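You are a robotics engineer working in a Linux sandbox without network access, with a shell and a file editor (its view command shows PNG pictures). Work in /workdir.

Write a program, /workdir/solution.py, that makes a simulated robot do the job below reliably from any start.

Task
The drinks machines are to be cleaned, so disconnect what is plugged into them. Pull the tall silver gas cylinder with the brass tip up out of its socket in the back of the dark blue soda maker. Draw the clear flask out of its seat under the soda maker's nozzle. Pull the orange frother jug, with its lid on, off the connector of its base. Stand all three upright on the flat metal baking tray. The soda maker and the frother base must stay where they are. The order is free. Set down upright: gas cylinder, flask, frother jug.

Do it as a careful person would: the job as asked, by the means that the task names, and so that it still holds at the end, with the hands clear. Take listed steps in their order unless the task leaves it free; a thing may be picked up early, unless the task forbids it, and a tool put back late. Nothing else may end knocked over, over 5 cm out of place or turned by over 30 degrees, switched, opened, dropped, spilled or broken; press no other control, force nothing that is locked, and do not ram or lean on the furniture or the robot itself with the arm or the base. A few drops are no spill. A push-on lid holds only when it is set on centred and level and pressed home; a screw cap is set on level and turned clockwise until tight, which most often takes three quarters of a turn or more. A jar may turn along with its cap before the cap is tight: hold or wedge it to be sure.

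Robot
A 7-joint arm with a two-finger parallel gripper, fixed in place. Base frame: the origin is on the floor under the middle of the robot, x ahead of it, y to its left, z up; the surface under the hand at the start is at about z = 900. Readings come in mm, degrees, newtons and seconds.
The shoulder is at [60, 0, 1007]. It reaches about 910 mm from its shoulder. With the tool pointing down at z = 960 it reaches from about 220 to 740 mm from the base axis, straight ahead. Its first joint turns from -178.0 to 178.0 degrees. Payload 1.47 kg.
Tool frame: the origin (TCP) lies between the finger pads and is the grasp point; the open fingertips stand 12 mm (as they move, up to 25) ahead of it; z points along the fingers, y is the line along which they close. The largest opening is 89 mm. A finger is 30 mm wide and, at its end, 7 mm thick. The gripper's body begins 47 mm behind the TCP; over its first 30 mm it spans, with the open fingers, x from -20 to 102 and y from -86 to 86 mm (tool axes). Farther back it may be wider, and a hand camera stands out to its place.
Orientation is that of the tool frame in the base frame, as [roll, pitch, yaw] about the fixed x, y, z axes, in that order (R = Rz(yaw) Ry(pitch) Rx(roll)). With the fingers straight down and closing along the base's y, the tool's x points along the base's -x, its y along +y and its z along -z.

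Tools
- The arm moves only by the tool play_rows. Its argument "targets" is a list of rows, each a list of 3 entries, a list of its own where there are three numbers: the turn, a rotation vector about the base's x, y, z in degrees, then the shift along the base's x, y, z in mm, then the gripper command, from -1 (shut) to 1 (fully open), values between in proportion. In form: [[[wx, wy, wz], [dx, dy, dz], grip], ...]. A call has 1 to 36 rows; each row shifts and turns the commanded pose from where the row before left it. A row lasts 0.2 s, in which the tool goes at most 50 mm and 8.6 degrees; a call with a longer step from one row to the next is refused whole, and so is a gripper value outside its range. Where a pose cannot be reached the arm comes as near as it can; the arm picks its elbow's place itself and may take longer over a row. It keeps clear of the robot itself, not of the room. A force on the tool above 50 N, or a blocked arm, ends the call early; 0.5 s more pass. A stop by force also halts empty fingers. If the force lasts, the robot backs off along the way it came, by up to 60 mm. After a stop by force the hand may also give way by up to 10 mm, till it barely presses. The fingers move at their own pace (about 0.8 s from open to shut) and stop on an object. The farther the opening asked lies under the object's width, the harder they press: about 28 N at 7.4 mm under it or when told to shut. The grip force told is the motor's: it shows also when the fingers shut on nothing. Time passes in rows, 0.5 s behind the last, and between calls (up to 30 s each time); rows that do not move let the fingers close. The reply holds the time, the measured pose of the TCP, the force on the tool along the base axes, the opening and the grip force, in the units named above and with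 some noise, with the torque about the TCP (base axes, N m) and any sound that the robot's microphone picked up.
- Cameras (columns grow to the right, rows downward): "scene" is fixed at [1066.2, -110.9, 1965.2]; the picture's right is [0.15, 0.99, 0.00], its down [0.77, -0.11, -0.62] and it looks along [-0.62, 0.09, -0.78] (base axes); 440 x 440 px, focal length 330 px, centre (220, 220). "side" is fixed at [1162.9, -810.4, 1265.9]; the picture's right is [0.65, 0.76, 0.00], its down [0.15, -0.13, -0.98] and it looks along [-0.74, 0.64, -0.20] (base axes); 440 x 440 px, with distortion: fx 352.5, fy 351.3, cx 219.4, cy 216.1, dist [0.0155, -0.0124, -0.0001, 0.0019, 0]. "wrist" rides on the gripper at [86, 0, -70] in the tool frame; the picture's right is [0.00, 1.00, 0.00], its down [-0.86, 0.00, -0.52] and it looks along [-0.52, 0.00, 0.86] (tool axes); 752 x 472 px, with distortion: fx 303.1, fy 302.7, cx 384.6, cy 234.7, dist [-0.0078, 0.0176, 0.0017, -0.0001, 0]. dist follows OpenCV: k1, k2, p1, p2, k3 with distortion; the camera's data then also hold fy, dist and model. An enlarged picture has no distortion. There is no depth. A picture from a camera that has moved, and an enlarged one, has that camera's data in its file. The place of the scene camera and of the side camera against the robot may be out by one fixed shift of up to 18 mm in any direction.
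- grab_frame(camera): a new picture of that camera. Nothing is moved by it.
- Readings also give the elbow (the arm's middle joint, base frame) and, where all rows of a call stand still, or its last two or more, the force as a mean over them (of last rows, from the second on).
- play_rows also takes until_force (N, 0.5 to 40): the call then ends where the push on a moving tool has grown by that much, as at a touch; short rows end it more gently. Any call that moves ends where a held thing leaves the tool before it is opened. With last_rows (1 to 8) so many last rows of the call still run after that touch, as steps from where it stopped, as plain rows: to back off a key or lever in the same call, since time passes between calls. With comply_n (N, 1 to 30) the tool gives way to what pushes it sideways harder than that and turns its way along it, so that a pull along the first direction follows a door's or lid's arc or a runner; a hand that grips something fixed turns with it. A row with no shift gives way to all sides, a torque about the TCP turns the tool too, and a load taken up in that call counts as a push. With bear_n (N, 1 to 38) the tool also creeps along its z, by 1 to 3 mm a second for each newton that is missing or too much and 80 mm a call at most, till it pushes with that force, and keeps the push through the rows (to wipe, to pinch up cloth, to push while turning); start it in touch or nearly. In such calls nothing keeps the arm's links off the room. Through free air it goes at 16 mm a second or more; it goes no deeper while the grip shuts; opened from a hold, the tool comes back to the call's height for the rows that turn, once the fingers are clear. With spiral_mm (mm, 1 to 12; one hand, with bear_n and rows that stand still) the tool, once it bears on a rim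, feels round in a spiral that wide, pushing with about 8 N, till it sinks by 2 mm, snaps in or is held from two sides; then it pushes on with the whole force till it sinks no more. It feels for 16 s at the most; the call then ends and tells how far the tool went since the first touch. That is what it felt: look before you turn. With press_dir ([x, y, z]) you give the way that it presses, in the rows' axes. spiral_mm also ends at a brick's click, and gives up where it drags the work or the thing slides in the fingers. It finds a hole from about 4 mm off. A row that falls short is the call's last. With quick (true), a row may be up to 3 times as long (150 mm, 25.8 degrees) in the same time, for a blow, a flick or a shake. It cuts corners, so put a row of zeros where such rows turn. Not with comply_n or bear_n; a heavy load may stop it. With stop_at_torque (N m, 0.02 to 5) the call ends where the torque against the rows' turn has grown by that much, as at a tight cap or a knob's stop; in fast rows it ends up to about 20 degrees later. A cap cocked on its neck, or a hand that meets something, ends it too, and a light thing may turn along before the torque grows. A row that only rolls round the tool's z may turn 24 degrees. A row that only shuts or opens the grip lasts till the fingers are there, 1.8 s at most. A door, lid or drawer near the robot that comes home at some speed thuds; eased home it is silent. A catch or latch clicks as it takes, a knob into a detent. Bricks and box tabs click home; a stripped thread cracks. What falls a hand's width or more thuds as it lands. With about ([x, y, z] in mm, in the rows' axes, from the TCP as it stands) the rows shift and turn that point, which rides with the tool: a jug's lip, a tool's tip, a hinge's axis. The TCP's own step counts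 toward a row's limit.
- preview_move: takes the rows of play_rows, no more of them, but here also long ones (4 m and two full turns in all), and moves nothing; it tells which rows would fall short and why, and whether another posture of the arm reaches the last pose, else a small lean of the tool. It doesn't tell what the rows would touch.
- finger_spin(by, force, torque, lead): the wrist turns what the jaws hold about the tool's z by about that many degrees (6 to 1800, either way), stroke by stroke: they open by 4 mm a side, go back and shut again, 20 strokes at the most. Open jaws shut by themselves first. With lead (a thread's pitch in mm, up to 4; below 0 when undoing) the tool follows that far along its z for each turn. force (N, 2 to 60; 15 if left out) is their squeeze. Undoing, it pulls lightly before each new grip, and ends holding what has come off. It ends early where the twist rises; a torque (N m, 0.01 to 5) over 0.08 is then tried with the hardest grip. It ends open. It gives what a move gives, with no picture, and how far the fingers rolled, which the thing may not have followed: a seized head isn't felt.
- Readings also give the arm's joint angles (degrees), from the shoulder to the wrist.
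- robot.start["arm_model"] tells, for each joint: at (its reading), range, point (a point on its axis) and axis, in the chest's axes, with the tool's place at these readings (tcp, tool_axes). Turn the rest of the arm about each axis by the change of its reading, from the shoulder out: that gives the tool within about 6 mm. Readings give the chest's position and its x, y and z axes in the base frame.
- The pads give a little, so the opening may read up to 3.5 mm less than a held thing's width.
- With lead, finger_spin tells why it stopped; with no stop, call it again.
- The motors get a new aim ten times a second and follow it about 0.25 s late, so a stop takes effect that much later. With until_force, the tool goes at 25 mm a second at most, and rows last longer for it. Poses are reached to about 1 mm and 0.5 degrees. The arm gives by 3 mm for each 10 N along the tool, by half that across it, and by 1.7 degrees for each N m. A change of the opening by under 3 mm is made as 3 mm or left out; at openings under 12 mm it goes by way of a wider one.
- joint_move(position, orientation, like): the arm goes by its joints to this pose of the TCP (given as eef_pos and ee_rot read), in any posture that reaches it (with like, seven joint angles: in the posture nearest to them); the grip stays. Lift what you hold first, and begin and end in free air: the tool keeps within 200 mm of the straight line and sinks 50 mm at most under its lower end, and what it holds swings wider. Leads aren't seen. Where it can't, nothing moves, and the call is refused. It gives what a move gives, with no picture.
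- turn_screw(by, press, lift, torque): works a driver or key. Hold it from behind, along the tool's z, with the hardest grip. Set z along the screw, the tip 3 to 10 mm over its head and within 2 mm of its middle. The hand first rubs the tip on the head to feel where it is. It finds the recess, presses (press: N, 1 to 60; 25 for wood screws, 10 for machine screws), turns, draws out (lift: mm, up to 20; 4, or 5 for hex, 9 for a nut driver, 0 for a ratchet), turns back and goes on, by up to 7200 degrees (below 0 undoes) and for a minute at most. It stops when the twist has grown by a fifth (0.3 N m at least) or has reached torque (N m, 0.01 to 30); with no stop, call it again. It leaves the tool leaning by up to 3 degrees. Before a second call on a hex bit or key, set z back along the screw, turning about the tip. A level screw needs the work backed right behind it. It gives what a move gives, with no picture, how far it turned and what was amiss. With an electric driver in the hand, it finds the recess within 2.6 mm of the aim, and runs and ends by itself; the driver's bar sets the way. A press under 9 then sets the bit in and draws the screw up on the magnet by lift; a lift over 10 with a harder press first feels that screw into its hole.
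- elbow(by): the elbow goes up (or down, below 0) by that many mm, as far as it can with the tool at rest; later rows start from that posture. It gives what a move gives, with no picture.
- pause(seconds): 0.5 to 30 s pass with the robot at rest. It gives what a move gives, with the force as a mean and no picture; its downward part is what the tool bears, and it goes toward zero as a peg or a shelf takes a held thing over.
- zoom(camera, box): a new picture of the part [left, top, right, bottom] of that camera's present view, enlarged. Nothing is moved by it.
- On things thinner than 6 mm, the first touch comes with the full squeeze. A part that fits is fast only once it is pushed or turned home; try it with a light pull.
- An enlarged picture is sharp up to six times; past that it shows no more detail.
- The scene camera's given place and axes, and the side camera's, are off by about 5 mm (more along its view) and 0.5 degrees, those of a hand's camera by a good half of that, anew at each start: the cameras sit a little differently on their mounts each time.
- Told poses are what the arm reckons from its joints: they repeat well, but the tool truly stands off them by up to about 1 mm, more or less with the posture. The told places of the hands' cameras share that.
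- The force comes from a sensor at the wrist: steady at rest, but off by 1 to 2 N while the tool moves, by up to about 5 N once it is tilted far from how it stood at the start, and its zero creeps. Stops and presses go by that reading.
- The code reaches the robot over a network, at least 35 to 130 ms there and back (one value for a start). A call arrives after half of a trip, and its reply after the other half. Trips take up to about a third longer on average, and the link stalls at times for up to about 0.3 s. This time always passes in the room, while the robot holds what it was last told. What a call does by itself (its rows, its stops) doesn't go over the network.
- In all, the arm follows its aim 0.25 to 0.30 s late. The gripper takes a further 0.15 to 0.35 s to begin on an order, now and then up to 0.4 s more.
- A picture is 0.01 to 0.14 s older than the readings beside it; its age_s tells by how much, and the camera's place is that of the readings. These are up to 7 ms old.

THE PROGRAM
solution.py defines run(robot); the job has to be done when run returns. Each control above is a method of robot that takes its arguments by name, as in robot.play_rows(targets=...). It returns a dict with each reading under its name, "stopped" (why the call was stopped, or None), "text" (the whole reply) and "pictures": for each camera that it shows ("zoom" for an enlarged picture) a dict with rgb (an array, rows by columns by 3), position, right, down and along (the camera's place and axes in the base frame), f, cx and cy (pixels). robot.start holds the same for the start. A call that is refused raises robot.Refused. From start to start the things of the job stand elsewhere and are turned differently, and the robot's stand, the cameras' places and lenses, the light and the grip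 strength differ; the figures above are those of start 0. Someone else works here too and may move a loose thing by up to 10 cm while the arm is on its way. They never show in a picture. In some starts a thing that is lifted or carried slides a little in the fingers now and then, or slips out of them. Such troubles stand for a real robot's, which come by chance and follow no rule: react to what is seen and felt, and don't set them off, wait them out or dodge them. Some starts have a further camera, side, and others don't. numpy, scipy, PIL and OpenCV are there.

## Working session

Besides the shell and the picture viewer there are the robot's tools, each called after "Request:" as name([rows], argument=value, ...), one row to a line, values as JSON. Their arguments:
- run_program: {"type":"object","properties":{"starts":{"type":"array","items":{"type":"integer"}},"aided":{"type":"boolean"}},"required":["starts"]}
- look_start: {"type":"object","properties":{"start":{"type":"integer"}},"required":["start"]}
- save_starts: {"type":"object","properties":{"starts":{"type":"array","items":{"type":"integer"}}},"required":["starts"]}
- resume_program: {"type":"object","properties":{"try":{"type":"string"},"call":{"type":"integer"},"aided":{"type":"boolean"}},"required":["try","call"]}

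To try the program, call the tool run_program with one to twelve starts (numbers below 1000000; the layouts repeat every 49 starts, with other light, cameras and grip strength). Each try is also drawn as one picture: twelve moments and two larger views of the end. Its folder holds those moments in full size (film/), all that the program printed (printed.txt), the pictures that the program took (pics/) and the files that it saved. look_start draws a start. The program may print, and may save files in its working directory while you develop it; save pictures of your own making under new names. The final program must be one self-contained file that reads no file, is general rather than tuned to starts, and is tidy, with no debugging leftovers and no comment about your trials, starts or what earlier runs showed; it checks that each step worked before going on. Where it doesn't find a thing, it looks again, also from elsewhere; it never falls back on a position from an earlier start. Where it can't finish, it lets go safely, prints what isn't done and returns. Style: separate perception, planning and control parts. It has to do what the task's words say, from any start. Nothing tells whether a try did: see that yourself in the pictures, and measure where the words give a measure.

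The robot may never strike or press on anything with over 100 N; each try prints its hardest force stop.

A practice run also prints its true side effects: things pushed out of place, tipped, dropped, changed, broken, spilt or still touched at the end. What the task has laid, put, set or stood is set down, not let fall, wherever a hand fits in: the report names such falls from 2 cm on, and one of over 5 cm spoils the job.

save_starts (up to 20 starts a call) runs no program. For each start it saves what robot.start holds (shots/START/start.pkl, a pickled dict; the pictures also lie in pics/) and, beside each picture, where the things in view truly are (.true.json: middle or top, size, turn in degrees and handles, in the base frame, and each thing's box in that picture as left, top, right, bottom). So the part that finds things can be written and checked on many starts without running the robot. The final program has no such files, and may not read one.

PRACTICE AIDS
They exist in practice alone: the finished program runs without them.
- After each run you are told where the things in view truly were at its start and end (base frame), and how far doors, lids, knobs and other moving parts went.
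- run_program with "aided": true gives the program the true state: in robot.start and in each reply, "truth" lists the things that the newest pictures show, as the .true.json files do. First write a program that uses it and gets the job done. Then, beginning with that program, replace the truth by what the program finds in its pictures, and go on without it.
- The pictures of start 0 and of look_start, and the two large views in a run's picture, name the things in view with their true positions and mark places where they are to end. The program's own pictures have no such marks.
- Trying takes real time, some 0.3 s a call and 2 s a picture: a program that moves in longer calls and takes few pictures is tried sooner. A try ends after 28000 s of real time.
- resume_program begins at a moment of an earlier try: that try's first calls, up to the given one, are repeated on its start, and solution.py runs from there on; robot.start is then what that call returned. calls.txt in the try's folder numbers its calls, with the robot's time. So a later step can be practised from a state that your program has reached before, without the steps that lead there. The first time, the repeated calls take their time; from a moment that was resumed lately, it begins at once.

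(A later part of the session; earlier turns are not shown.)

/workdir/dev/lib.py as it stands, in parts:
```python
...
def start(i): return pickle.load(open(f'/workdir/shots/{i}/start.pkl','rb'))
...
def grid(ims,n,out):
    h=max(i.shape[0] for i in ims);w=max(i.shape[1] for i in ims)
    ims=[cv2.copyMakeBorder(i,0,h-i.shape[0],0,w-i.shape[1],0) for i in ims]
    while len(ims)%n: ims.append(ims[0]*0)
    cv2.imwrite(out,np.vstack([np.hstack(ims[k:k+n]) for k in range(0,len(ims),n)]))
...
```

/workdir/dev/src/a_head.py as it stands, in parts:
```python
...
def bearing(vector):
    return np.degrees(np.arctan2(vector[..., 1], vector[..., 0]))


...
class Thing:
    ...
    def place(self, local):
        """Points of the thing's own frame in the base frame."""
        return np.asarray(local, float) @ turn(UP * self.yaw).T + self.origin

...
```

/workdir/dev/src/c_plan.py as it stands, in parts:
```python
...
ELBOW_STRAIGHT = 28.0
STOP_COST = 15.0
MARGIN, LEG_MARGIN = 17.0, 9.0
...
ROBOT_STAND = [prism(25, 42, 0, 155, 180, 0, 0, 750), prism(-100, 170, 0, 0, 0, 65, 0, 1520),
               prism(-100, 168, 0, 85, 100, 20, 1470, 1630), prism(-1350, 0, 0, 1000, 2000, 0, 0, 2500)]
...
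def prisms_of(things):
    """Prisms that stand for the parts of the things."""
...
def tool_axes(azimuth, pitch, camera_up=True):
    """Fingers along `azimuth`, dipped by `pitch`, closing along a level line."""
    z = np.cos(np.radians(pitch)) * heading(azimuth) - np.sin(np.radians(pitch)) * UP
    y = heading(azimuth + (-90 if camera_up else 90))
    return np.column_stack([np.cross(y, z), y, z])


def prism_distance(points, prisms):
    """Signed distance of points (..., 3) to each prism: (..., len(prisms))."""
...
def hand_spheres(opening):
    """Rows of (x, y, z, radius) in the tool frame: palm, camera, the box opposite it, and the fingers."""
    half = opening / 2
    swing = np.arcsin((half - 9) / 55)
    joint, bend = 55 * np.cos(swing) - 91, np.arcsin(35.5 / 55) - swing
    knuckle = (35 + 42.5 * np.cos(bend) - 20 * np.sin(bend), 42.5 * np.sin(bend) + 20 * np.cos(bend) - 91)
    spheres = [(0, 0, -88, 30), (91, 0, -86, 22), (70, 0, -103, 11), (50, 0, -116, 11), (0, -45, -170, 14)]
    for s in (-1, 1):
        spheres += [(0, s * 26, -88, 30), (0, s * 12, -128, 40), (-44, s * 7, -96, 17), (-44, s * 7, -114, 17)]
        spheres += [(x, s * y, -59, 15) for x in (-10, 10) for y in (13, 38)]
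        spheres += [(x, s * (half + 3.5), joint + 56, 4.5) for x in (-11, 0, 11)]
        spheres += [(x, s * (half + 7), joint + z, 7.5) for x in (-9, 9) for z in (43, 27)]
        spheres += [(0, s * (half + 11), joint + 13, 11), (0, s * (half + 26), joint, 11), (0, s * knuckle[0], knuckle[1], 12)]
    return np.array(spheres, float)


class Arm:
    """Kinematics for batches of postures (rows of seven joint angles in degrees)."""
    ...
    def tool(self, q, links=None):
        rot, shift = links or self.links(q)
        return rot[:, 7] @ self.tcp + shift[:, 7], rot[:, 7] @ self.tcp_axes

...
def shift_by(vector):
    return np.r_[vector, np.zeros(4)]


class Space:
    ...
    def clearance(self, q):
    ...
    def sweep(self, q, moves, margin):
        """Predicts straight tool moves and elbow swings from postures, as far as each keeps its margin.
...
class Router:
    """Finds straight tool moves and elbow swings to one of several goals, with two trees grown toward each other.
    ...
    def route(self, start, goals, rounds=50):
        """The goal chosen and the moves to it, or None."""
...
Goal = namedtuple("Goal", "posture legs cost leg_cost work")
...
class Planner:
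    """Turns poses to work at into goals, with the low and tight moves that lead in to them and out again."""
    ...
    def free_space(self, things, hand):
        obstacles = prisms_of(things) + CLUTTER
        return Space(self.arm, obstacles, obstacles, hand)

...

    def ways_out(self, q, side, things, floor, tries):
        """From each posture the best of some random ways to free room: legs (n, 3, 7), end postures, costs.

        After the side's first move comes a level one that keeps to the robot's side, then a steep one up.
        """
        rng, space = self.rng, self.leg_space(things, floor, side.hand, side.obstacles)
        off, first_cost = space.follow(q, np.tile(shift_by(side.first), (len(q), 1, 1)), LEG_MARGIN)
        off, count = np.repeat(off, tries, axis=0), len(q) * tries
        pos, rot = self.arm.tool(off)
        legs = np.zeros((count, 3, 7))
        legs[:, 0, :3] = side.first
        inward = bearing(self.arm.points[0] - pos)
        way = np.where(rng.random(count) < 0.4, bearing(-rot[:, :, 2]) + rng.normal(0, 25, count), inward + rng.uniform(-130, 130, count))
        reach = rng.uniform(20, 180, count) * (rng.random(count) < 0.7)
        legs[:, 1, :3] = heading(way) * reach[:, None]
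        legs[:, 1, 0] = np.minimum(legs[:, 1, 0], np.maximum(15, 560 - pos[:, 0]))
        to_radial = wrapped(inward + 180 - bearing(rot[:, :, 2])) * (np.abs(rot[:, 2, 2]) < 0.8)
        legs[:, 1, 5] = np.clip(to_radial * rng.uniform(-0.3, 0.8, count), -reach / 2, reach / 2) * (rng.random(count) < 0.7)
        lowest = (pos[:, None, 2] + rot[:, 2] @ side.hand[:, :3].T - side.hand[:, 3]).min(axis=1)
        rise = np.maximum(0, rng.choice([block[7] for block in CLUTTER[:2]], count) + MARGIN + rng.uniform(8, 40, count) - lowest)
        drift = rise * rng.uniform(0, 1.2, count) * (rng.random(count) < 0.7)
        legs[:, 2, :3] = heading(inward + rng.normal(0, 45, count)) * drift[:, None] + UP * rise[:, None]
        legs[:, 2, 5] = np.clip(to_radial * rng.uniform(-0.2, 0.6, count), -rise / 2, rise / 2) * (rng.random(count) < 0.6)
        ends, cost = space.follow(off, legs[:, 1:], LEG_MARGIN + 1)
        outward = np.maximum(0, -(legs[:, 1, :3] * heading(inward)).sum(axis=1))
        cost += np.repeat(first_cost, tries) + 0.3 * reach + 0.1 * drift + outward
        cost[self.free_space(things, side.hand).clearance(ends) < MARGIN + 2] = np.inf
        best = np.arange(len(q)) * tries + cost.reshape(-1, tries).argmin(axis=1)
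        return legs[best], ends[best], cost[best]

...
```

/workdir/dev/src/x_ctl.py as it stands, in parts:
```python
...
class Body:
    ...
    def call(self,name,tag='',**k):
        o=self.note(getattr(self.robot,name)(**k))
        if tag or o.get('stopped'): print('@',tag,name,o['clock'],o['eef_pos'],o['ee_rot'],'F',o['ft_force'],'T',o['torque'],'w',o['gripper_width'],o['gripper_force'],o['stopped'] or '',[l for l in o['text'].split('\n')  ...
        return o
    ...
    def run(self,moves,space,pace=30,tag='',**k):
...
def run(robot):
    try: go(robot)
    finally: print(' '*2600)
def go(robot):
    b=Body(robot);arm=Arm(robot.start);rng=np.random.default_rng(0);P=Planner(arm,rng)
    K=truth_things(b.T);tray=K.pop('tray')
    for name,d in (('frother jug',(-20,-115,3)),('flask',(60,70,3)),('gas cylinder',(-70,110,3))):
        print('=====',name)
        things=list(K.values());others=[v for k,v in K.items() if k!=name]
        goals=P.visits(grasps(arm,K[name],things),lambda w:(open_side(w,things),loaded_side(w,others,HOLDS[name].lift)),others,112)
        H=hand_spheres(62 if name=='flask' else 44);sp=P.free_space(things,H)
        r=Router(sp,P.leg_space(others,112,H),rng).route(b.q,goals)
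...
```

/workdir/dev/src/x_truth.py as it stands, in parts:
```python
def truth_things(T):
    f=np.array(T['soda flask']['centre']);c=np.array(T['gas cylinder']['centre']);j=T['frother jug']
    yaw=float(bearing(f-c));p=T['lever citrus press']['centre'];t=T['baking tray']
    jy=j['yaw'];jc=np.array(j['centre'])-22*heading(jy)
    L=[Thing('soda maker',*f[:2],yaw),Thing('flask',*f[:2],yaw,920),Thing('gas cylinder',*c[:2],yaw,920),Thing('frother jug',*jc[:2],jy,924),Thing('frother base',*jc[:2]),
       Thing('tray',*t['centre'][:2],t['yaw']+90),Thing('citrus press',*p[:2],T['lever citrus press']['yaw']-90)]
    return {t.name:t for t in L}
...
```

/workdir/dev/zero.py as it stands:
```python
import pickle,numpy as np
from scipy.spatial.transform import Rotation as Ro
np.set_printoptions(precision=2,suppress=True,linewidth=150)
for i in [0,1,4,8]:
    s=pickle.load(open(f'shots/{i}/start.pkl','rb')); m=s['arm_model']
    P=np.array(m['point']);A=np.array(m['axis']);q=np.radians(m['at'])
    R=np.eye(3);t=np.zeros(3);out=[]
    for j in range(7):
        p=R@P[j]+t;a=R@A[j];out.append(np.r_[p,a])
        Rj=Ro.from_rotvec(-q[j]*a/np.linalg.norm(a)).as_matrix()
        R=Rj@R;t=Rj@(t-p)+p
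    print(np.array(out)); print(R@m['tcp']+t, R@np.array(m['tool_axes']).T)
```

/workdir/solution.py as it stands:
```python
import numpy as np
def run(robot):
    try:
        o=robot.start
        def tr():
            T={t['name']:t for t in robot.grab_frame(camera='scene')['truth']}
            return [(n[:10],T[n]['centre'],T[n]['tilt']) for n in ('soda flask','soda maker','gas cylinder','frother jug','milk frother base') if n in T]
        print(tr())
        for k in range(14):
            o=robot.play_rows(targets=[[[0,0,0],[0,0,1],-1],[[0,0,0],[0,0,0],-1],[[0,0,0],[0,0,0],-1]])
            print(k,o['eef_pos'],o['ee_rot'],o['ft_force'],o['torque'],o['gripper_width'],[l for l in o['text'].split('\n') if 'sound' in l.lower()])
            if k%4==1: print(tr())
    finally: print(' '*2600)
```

View /tmp/v.png

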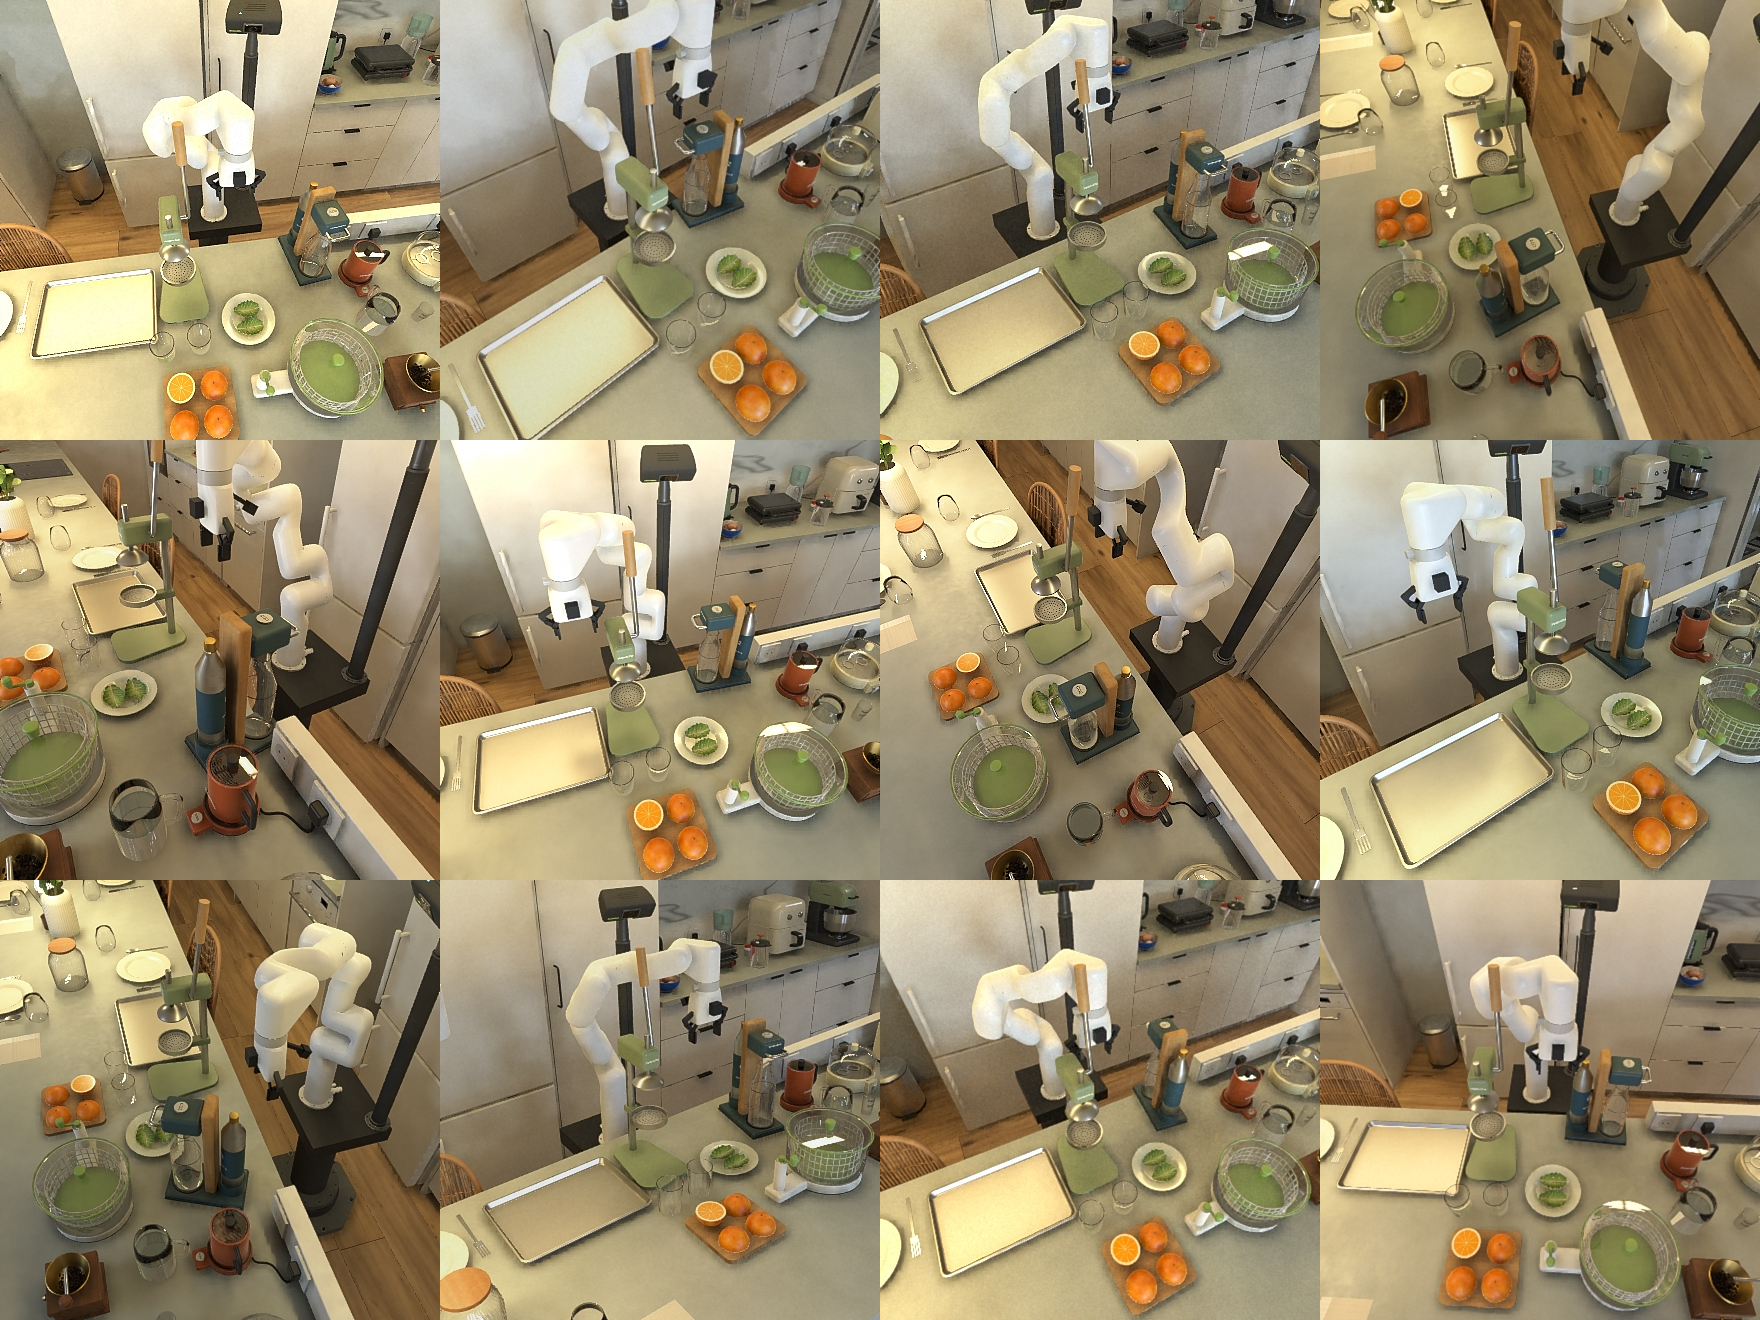

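```bash
cd /workdir && python3 -c "
import sys;sys.path.insert(0,'dev');import lib,cv2,glob
fs=['runs/014_start26/pics/010_wrist.png','runs/014_start26/pics/049_wrist.png','runs/014_start26/pics/055_wrist.png','runs/014_start26/pics/098_wrist.png','runs/014_start2/pics/005_wrist.png','runs/014_start26/pics/132_wrist.png']
lib.grid([cv2.imread(f) for f in fs],2,'/tmp/v.png')"
```

```text
(no output)
```

View /tmp/v.png

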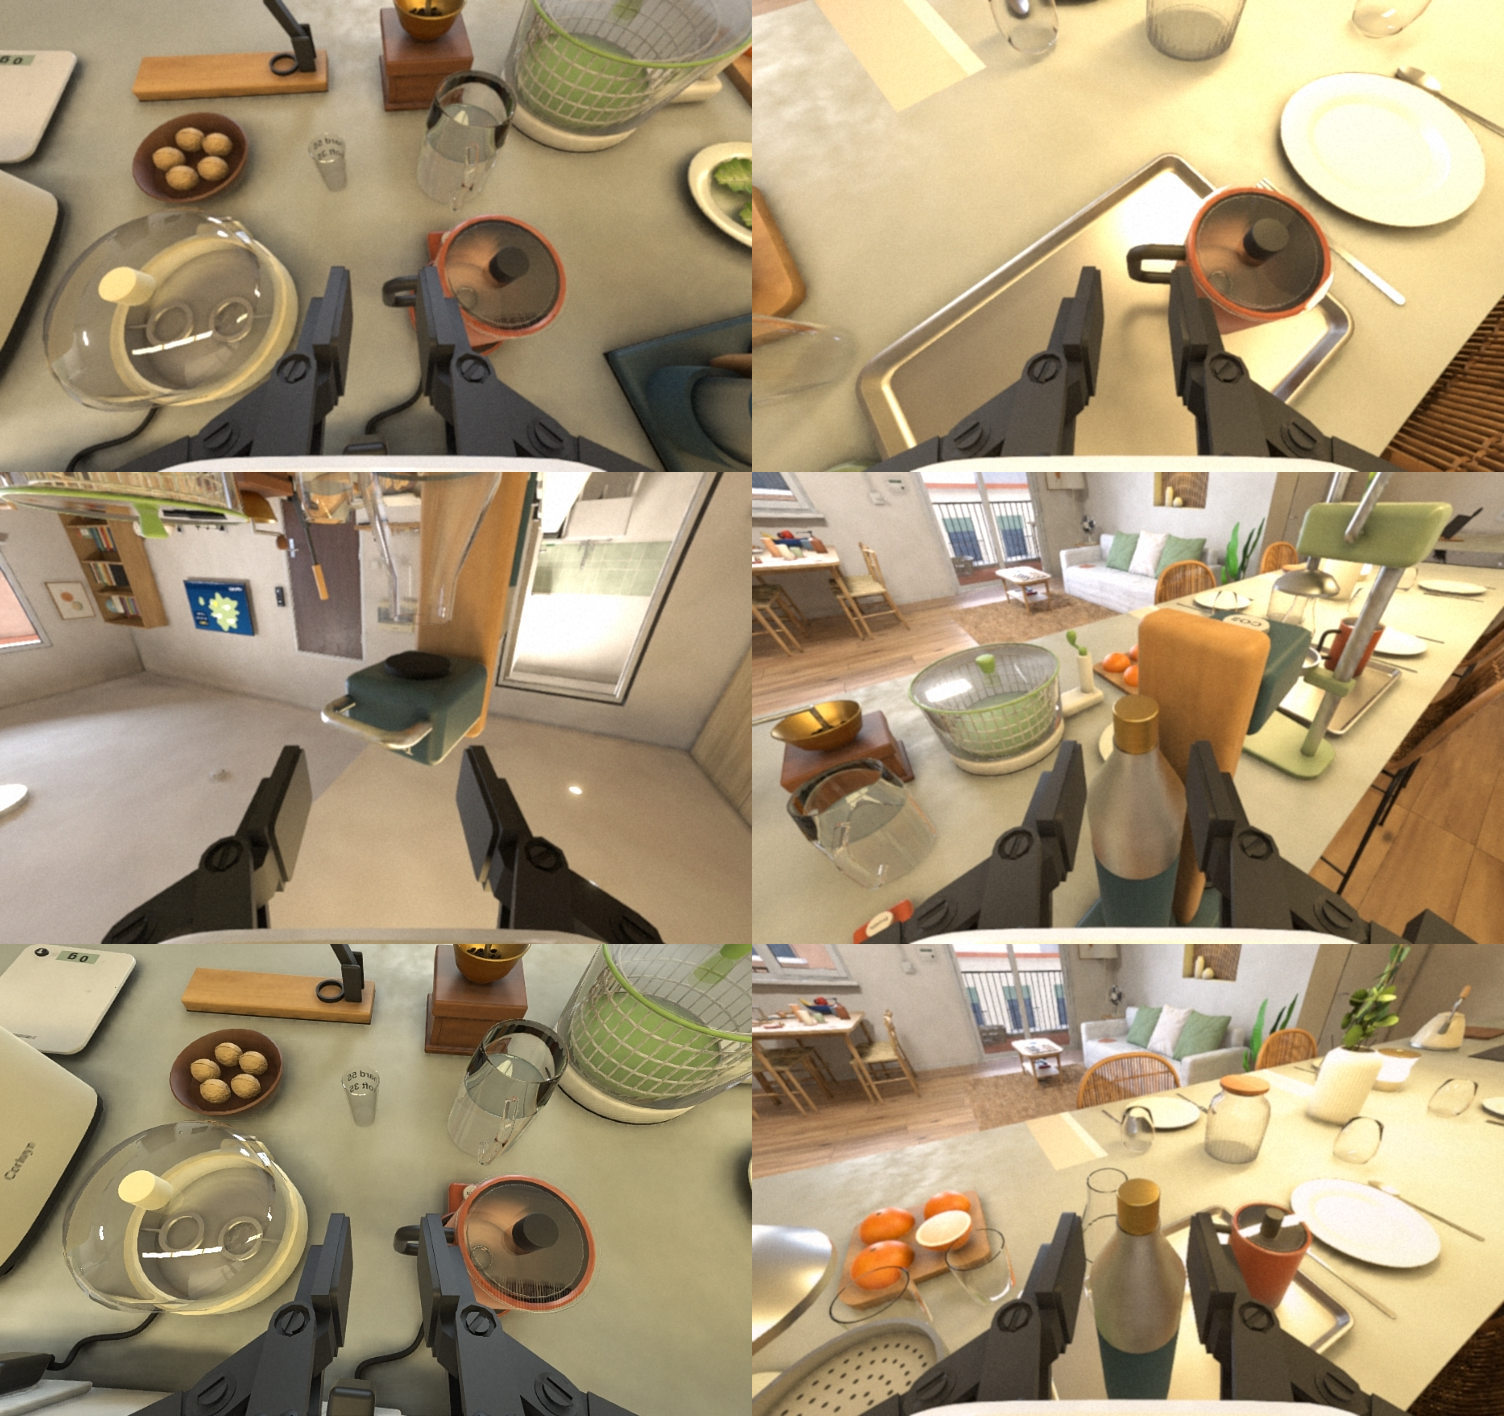

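```bash
cd /workdir && python3 - <<'E'
s=open('dev/src/c_plan.py').read()
s=s.replace('''        spheres += [(x, s * y, -59, 15) for x in (-10, 10) for y in (13, 38)]''','''        spheres += [(x, s * y, -59, 15) for x in (-10, 10) for y in (6, 18, 30, 40)]''')
s=s.replace('''    def ways_out(self, q, side''','''    def looks(self, target, things, others, hand):
        """Goals from which the hand camera has a free view of the target, past the other things."""
        rng, obstacles, poses = self.rng, prisms_of(others) + ROBOT_STAND, []
        for _ in range(60):
            dip, camera_up = rng.uniform(25, 70), rng.random() < 0.6
            azimuth = bearing(target - self.arm.points[0]) + rng.uniform(-75, 75)
            rot = tool_axes(azimuth, dip + CAMERA_DIP * (-1 if camera_up else 1), camera_up)
            eye = target - rng.uniform(290, 420) * rot @ [-np.sin(np.radians(CAMERA_DIP)), 0, np.cos(np.radians(CAMERA_DIP))]
            if prism_distance(np.linspace(eye, target, 20)[:-3], obstacles).min() > 40:
                poses.append((eye - rot @ CAMERA_PLACE, rot))
        if not poses:
            return []
        q, _, room = self.postures(poses, self.free_space(things, hand), MARGIN + 20, 8)
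        return [Goal(posture, np.zeros((0, 7)), 2 * max(0, 70 - free), 0, None) for posture, free in zip(q, room)]

    def escape(self, q, space):
        """The shift that gains the most room from a tight place, and the room it ends with."""
        ways = self.rng.normal(size=(150, 3))
        ways *= 15 / np.linalg.norm(ways, axis=1, keepdims=True)
        postures, rooms = np.tile(q, (len(ways), 1)), []
        for _ in range(5):
            postures = space.sweep(postures, np.pad(ways, ((0, 0), (0, 4))), np.inf)[0]
            rooms.append(space.clearance(postures))
        best = np.argmax(np.sum(rooms, axis=0))
        return shift_by(self.arm.tool(postures[best])[0][0] - self.arm.tool(q)[0][0]), rooms[-1][best]

    def ways_out(self, q, side''')
s=s.replace('''STOP_COST = 15.0''','''CAMERA_PLACE, CAMERA_DIP = np.array([86.0, 0.0, -70.0]), 28.0
STOP_COST = 15.0''')
open('dev/src/c_plan.py','w').write(s)
c=open('dev/src/x_ctl.py').read()
c=c[:c.index('def go(robot):')]+'''import pickle
def go(robot):
    b=Body(robot);arm=Arm(robot.start);rng=np.random.default_rng(int(abs(b.pos[0])*10));P=Planner(arm,rng)
    K=truth_things(b.T);things=list(K.values());H=hand_spheres(89);sp=P.free_space(things,H);D=[]
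    def keep(cam,p): D.append(dict(camera=cam,picture=p,q=b.q,pos=b.pos,rot=b.rot,opening=b.reply['gripper_width'],T=dict(b.T)))
    def shot(): keep('wrist',b.call('grab_frame',camera='wrist')['pictures']['wrist'])
    for c,p in robot.start['pictures'].items(): keep(c,p)
    mv,room=P.escape(b.q,sp);print('escape',sp.clearance(b.q),mv.round(),room);b.run([mv],sp)
    for name,loc in (('citrus press',(0,0,230)),('tray',(0,0,0)),('soda maker',(-55,0,200)),('soda maker',(-55,0,200)),('frother jug',(20,0,60)),('frother jug',(20,0,60)),('soda maker',(-55,0,200))):
        t=time.time();others=[v for v in things if np.hypot(v.x-K[name].x,v.y-K[name].y)>130]
        goals=P.looks(K[name].place(loc),things,others,H)
        goals=[g for g in goals if np.linalg.norm(arm.tool(g.posture)[0][0]-b.pos)>170]
        r=Router(sp,sp,rng).route(b.q,goals);print('look',name,len(goals),r and len(r[1]),round(time.time()-t,1))
        if r is None: continue
        for m in r[1]:
            if not b.run([m],sp,40): break
        shot()
    pickle.dump(dict(start={k:v for k,v in robot.start.items() if k!='pictures'},shots=D),open('data.pkl','wb'))
'''
open('dev/src/x_survey.py','w').write(c)
E
python3 dev/build.py a_head c_plan x_truth x_survey && python3 -c "import solution"; cat dev/build.py
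```

```text
import sys
parts=sys.argv[1:]
open('/workdir/solution.py','w').write('\n\n'.join(open(f'/workdir/dev/src/{p}.py').read() for p in parts))
```

Request:
run_program(starts=[1,3,4,5,8,9], aided=true)

```text
start 1: the program ran to its end; ended at 32 s after 13 calls; force stops 0; side effects: none; picture: runs/016_start1/film.png
truly, at the start (base frame, mm): gas cylinder middle [381.0, 232.0, 1073.0], turned -12.0 degrees; baking tray middle [520.0, -458.0, 909.0], turned -90.0 degrees; soda flask middle [355.0, 112.0, 1028.0], turned -12.0 degrees; frother jug middle [510.0, 472.0, 987.0], turned 90.0 degrees; soda maker middle [366.0, 165.0, 1075.0], turned -12.0 degrees; milk frother base middle [527.0, 450.0, 915.0], turned 90.0 degrees; gas key middle [355.0, 112.0, 1228.0], slid to -0.0 (shut 0.0, open 3.0); soda maker head middle [356.0, 115.0, 1197.0], slid to 0.4 (shut 0.0, open 30.0); citrus press lever middle [422.0, -121.0, 1428.0], turned to -0.0 degrees (shut 0.0, open 105.0); citrus press ram middle [500.0, -170.0, 1209.0], slid to -0.0 (shut 0.0, open 85.0); lever citrus press middle [485.0, -170.0, 1095.0], turned 90.0 degrees; frother lid middle [510.0, 450.0, 1057.0], turned 90.0 degrees
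truly, at the end (base frame, mm): gas cylinder middle [381.0, 232.0, 1073.0], turned -12.0 degrees; baking tray middle [520.0, -458.0, 909.0], turned -90.0 degrees; soda flask middle [355.0, 112.0, 1028.0], turned -12.0 degrees; frother jug middle [510.0, 472.0, 987.0], turned 90.0 degrees; soda maker middle [366.0, 165.0, 1075.0], turned -12.0 degrees; milk frother base middle [527.0, 450.0, 915.0], turned 90.0 degrees; gas key middle [355.0, 112.0, 1228.0], slid to -0.0 (shut 0.0, open 3.0); soda maker head middle [356.0, 115.0, 1197.0], slid to 0.4 (shut 0.0, open 30.0); citrus press lever middle [422.0, -121.0, 1428.0], turned to -0.0 degrees (shut 0.0, open 105.0); frother lid middle [510.0, 450.0, 1057.0], turned 90.0 degrees
truly, parts that move: gas key slides from 0 (shut) to 3 (open) mm: -0 at the start, -0 to -0 on the way, -0 at the end; soda maker head slides from 0 (shut) to 30 (open) mm: 0.4 at the start, 0.4 to 0.4 on the way, 0.4 at the end; citrus press lever turns from 0 (shut) to 105 (open) degrees: -0 at the start, -0 to -0 on the way, -0 at the end; citrus press ram slides from 0 (shut) to 85 (open) mm: -0 at the start, -0 to -0 on the way, -0 at the end; frother key slides from 0 (shut) to 3 (open) mm: -0 at the start, -0 to -0 on the way, -0 at the end

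start 3: the program ran to its end; ended at 64 s after 18 calls; force stops 0; side effects: none; picture: runs/016_start3/film.png
truly, at the start (base frame, mm): gas cylinder middle [402.0, 347.0, 1073.0], turned 81.0 degrees; baking tray middle [520.0, -358.0, 909.0], turned -90.0 degrees; soda flask middle [524.0, 328.0, 1028.0], turned 81.0 degrees; frother jug middle [510.0, 572.0, 987.0], turned 90.0 degrees; soda maker middle [470.0, 336.0, 1075.0], turned 81.0 degrees; milk frother base middle [527.0, 550.0, 915.0], turned 90.0 degrees; citrus press lever middle [422.0, -21.0, 1428.0], turned to -0.0 degrees (shut 0.0, open 105.0); citrus press ram middle [500.0, -70.0, 1209.0], slid to -0.0 (shut 0.0, open 85.0); lever citrus press middle [485.0, -70.0, 1095.0], turned 90.0 degrees; gas key middle [524.0, 328.0, 1228.0], slid to -0.0 (shut 0.0, open 3.0); soda maker head middle [520.0, 328.0, 1197.0], slid to 0.4 (shut 0.0, open 30.0)
truly, at the end (base frame, mm): gas cylinder middle [402.0, 347.0, 1073.0], turned 81.0 degrees; baking tray middle [520.0, -358.0, 909.0], turned -90.0 degrees; soda flask middle [524.0, 328.0, 1028.0], turned 81.0 degrees; frother jug middle [510.0, 572.0, 987.0], turned 90.0 degrees; soda maker middle [470.0, 336.0, 1075.0], turned 81.0 degrees; milk frother base middle [527.0, 550.0, 915.0], turned 90.0 degrees; gas key middle [524.0, 328.0, 1228.0], slid to -0.0 (shut 0.0, open 3.0); soda maker head middle [520.0, 328.0, 1197.0], slid to 0.4 (shut 0.0, open 30.0); frother lid middle [510.0, 550.0, 1057.0], turned 90.0 degrees; citrus press lever middle [422.0, -21.0, 1428.0], turned to -0.0 degrees (shut 0.0, open 105.0); citrus press ram middle [500.0, -70.0, 1209.0], slid to -0.0 (shut 0.0, open 85.0); lever citrus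 press middle [485.0, -70.0, 1095.0], turned 90.0 degrees; milk frother base plug middle [377.0, 660.0, 962.0], turned 90.0 degrees
truly, parts that move: citrus press lever turns from 0 (shut) to 105 (open) degrees: -0 at the start, -0 to -0 on the way, -0 at the end; citrus press ram slides from 0 (shut) to 85 (open) mm: -0 at the start, -0 to -0 on the way, -0 at the end; gas key slides from 0 (shut) to 3 (open) mm: -0 at the start, -0 to -0 on the way, -0 at the end; soda maker head slides from 0 (shut) to 30 (open) mm: 0.4 at the start, 0.4 to 0.4 on the way, 0.4 at the end; frother key slides from 0 (shut) to 3 (open) mm: -0 at the start, -0 to -0 on the way, -0 at the end

start 4: the program ran to its end; ended at 45 s after 17 calls; force stops 0; side effects: none; picture: runs/016_start4/film.png
truly, at the start (base frame, mm): gas cylinder middle [640.0, 326.0, 1073.0], turned -77.0 degrees; baking tray middle [570.0, -408.0, 909.0], turned -90.0 degrees; soda flask middle [521.0, 298.0, 1028.0], turned -77.0 degrees; frother jug middle [560.0, 522.0, 987.0], turned 90.0 degrees; soda maker middle [573.0, 310.0, 1075.0], turned -77.0 degrees; milk frother base middle [577.0, 500.0, 915.0], turned 90.0 degrees; citrus press lever middle [472.0, -71.0, 1428.0], turned to -0.0 degrees (shut 0.0, open 105.0); citrus press ram middle [550.0, -120.0, 1209.0], slid to -0.0 (shut 0.0, open 85.0); lever citrus press middle [535.0, -120.0, 1095.0], turned 90.0 degrees
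truly, at the end (base frame, mm): gas cylinder middle [640.0, 326.0, 1073.0], turned -77.0 degrees; baking tray middle [570.0, -408.0, 909.0], turned -90.0 degrees; soda flask middle [521.0, 298.0, 1028.0], turned -77.0 degrees; frother jug middle [560.0, 522.0, 987.0], turned 90.0 degrees; soda maker middle [573.0, 310.0, 1075.0], turned -77.0 degrees; milk frother base middle [577.0, 500.0, 915.0], turned 90.0 degrees; gas key middle [521.0, 298.0, 1228.0], slid to -0.0 (shut 0.0, open 3.0); soda maker head middle [524.0, 298.0, 1197.0], slid to 0.4 (shut 0.0, open 30.0); frother lid middle [560.0, 500.0, 1057.0], turned 90.0 degrees; milk frother base plug middle [427.0, 610.0, 962.0], turned 90.0 degrees; milk frother base cord middle [466.0, 577.0, 908.0]; frother key middle [635.0, 500.0, 923.0], slid to -0.0 (shut 0.0, open 3.0); citrus press lever middle [472.0, -71.0, 1428.0], turned to -0.0 degrees (shut 0.0, open 105.0)
truly, parts that move: citrus press lever turns from 0 (shut) to 105 (open) degrees: -0 at the start, -0 to -0 on the way, -0 at the end; citrus press ram slides from 0 (shut) to 85 (open) mm: -0 at the start, -0 to -0 on the way, -0 at the end; gas key slides from 0 (shut) to 3 (open) mm: -0 at the start, -0 to -0 on the way, -0 at the end; soda maker head slides from 0 (shut) to 30 (open) mm: 0.4 at the start, 0.4 to 0.4 on the way, 0.4 at the end; frother key slides from 0 (shut) to 3 (open) mm: -0 at the start, -0 to -0 on the way, -0 at the end

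start 5: the program ran to its end; ended at 48 s after 15 calls; force stops 0; side effects: none; picture: runs/016_start5/film.png
truly, at the start (base frame, mm): gas cylinder middle [537.0, 356.0, 1073.0], turned -84.0 degrees; baking tray middle [570.0, -408.0, 909.0], turned -90.0 degrees; soda flask middle [414.0, 342.0, 1028.0], turned -84.0 degrees; frother jug middle [560.0, 522.0, 987.0], turned 90.0 degrees; soda maker middle [468.0, 348.0, 1075.0], turned -84.0 degrees; milk frother base middle [577.0, 500.0, 915.0], turned 90.0 degrees; citrus press lever middle [472.0, -71.0, 1428.0], turned to -0.0 degrees (shut 0.0, open 105.0); citrus press ram middle [550.0, -120.0, 1209.0], slid to -0.0 (shut 0.0, open 85.0); gas key middle [414.0, 342.0, 1228.0], slid to -0.0 (shut 0.0, open 3.0); lever citrus press middle [535.0, -120.0, 1095.0], turned 90.0 degrees; soda maker head middle [418.0, 342.0, 1197.0], slid to 0.4 (shut 0.0, open 30.0); lettuce heart leaf middle [640.0, 85.0, 911.0], turned 90.0 degrees
truly, at the end (base frame, mm): gas cylinder middle [537.0, 356.0, 1073.0], turned -84.0 degrees; baking tray middle [570.0, -408.0, 909.0], turned -90.0 degrees; soda flask middle [414.0, 342.0, 1028.0], turned -84.0 degrees; frother jug middle [560.0, 522.0, 987.0], turned 90.0 degrees; soda maker middle [468.0, 348.0, 1075.0], turned -84.0 degrees; milk frother base middle [577.0, 500.0, 915.0], turned 90.0 degrees; gas key middle [414.0, 342.0, 1228.0], slid to -0.0 (shut 0.0, open 3.0); soda maker head middle [418.0, 342.0, 1197.0], slid to 0.4 (shut 0.0, open 30.0); frother lid middle [560.0, 500.0, 1057.0], turned 90.0 degrees; citrus press lever middle [472.0, -71.0, 1428.0], turned to -0.0 degrees (shut 0.0, open 105.0)
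truly, parts that move: citrus press lever turns from 0 (shut) to 105 (open) degrees: -0 at the start, -0 to -0 on the way, -0 at the end; citrus press ram slides from 0 (shut) to 85 (open) mm: -0 at the start, -0 to -0 on the way, -0 at the end; gas key slides from 0 (shut) to 3 (open) mm: -0 at the start, -0 to -0 on the way, -0 at the end; soda maker head slides from 0 (shut) to 30 (open) mm: 0.4 at the start, 0.4 to 0.4 on the way, 0.4 at the end; frother key slides from 0 (shut) to 3 (open) mm: -0 at the start, -0 to -0 on the way, -0 at the end

start 8: the program ran to its end; ended at 61 s after 19 calls; force stops 0; side effects: none; picture: runs/016_start8/film.png
truly, at the start (base frame, mm): gas cylinder middle [457.0, 262.0, 1073.0], turned 89.0 degrees; baking tray middle [520.0, -408.0, 909.0], turned -90.0 degrees; soda flask middle [580.0, 259.0, 1028.0], turned 89.0 degrees; frother jug middle [510.0, 522.0, 987.0], turned 90.0 degrees; soda maker middle [526.0, 260.0, 1075.0], turned 89.0 degrees; milk frother base middle [527.0, 500.0, 915.0], turned 90.0 degrees; citrus press lever middle [422.0, -71.0, 1428.0], turned to -0.0 degrees (shut 0.0, open 105.0); citrus press ram middle [500.0, -120.0, 1209.0], slid to -0.0 (shut 0.0, open 85.0); lever citrus press middle [485.0, -120.0, 1095.0], turned 90.0 degrees; gas key middle [580.0, 259.0, 1228.0], slid to -0.0 (shut 0.0, open 3.0); soda maker head middle [577.0, 259.0, 1197.0], slid to 0.4 (shut 0.0, open 30.0)
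truly, at the end (base frame, mm): gas cylinder middle [457.0, 262.0, 1073.0], turned 89.0 degrees; baking tray middle [520.0, -408.0, 909.0], turned -90.0 degrees; soda flask middle [580.0, 259.0, 1028.0], turned 89.0 degrees; frother jug middle [510.0, 522.0, 987.0], turned 90.0 degrees; soda maker middle [526.0, 260.0, 1075.0], turned 89.0 degrees; milk frother base middle [527.0, 500.0, 915.0], turned 90.0 degrees; gas key middle [580.0, 259.0, 1228.0], slid to -0.0 (shut 0.0, open 3.0); soda maker head middle [577.0, 259.0, 1197.0], slid to 0.4 (shut 0.0, open 30.0); frother lid middle [510.0, 500.0, 1057.0], turned 90.0 degrees; citrus press lever middle [422.0, -71.0, 1428.0], turned to -0.0 degrees (shut 0.0, open 105.0); citrus press ram middle [500.0, -120.0, 1209.0], slid to -0.0 (shut 0.0, open 85.0); lettuce heart leaf middle [590.0, 85.0, 911.0], turned 90.0 degrees; lever citrus press middle [485.0, -120.0, 1095.0], turned 90.0 degrees; frother key middle [585.0, 500.0, 923.0], slid to -0.0 (shut 0.0, open 3.0); salad plate middle [620.0, 85.0, 910.0], turned 90.0 degrees
truly, parts that move: citrus press lever turns from 0 (shut) to 105 (open) degrees: -0 at the start, -0 to -0 on the way, -0 at the end; citrus press ram slides from 0 (shut) to 85 (open) mm: -0 at the start, -0 to -0 on the way, -0 at the end; gas key slides from 0 (shut) to 3 (open) mm: -0 at the start, -0 to -0 on the way, -0 at the end; soda maker head slides from 0 (shut) to 30 (open) mm: 0.4 at the start, 0.4 to 0.4 on the way, 0.4 at the end; frother key slides from 0 (shut) to 3 (open) mm: -0 at the start, -0 to -0 on the way, -0 at the end

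start 9: the program ran to its end; ended at 55 s after 20 calls; force stops 0; side effects: none; picture: runs/016_start9/film.png
truly, at the start (base frame, mm): gas cylinder middle [459.0, 257.0, 1073.0], turned -92.0 degrees; baking tray middle [520.0, -408.0, 909.0], turned -90.0 degrees; soda flask middle [336.0, 262.0, 1028.0], turned -92.0 degrees; frother jug middle [510.0, 522.0, 987.0], turned 90.0 degrees; soda maker middle [390.0, 260.0, 1075.0], turned -92.0 degrees; milk frother base middle [527.0, 500.0, 915.0], turned 90.0 degrees; citrus press ram middle [500.0, -120.0, 1209.0], slid to -0.0 (shut 0.0, open 85.0); lever citrus press middle [485.0, -120.0, 1095.0], turned 90.0 degrees; citrus press lever middle [422.0, -71.0, 1428.0], turned to -0.0 degrees (shut 0.0, open 105.0)
truly, at the end (base frame, mm): gas cylinder middle [459.0, 257.0, 1073.0], turned -92.0 degrees; baking tray middle [520.0, -408.0, 909.0], turned -90.0 degrees; soda flask middle [336.0, 262.0, 1028.0], turned -92.0 degrees; frother jug middle [510.0, 522.0, 987.0], turned 90.0 degrees; soda maker middle [390.0, 260.0, 1075.0], turned -92.0 degrees; milk frother base middle [527.0, 500.0, 915.0], turned 90.0 degrees; gas key middle [336.0, 262.0, 1228.0], slid to -0.0 (shut 0.0, open 3.0); soda maker head middle [339.0, 262.0, 1197.0], slid to 0.4 (shut 0.0, open 30.0); citrus press lever middle [422.0, -71.0, 1428.0], turned to -0.0 degrees (shut 0.0, open 105.0); citrus press ram middle [500.0, -120.0, 1209.0], slid to -0.0 (shut 0.0, open 85.0); lever citrus press middle [485.0, -120.0, 1095.0], turned 90.0 degrees
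truly, parts that move: citrus press ram slides from 0 (shut) to 85 (open) mm: -0 at the start, -0 to -0 on the way, -0 at the end; citrus press lever turns from 0 (shut) to 105 (open) degrees: -0 at the start, -0 to -0 on the way, -0 at the end; gas key slides from 0 (shut) to 3 (open) mm: -0 at the start, -0 to -0 on the way, -0 at the end; soda maker head slides from 0 (shut) to 30 (open) mm: 0.4 at the start, 0.4 to 0.4 on the way, 0.4 at the end; frother key slides from 0 (shut) to 3 (open) mm: -0 at the start, -0 to -0 on the way, -0 at the end
```

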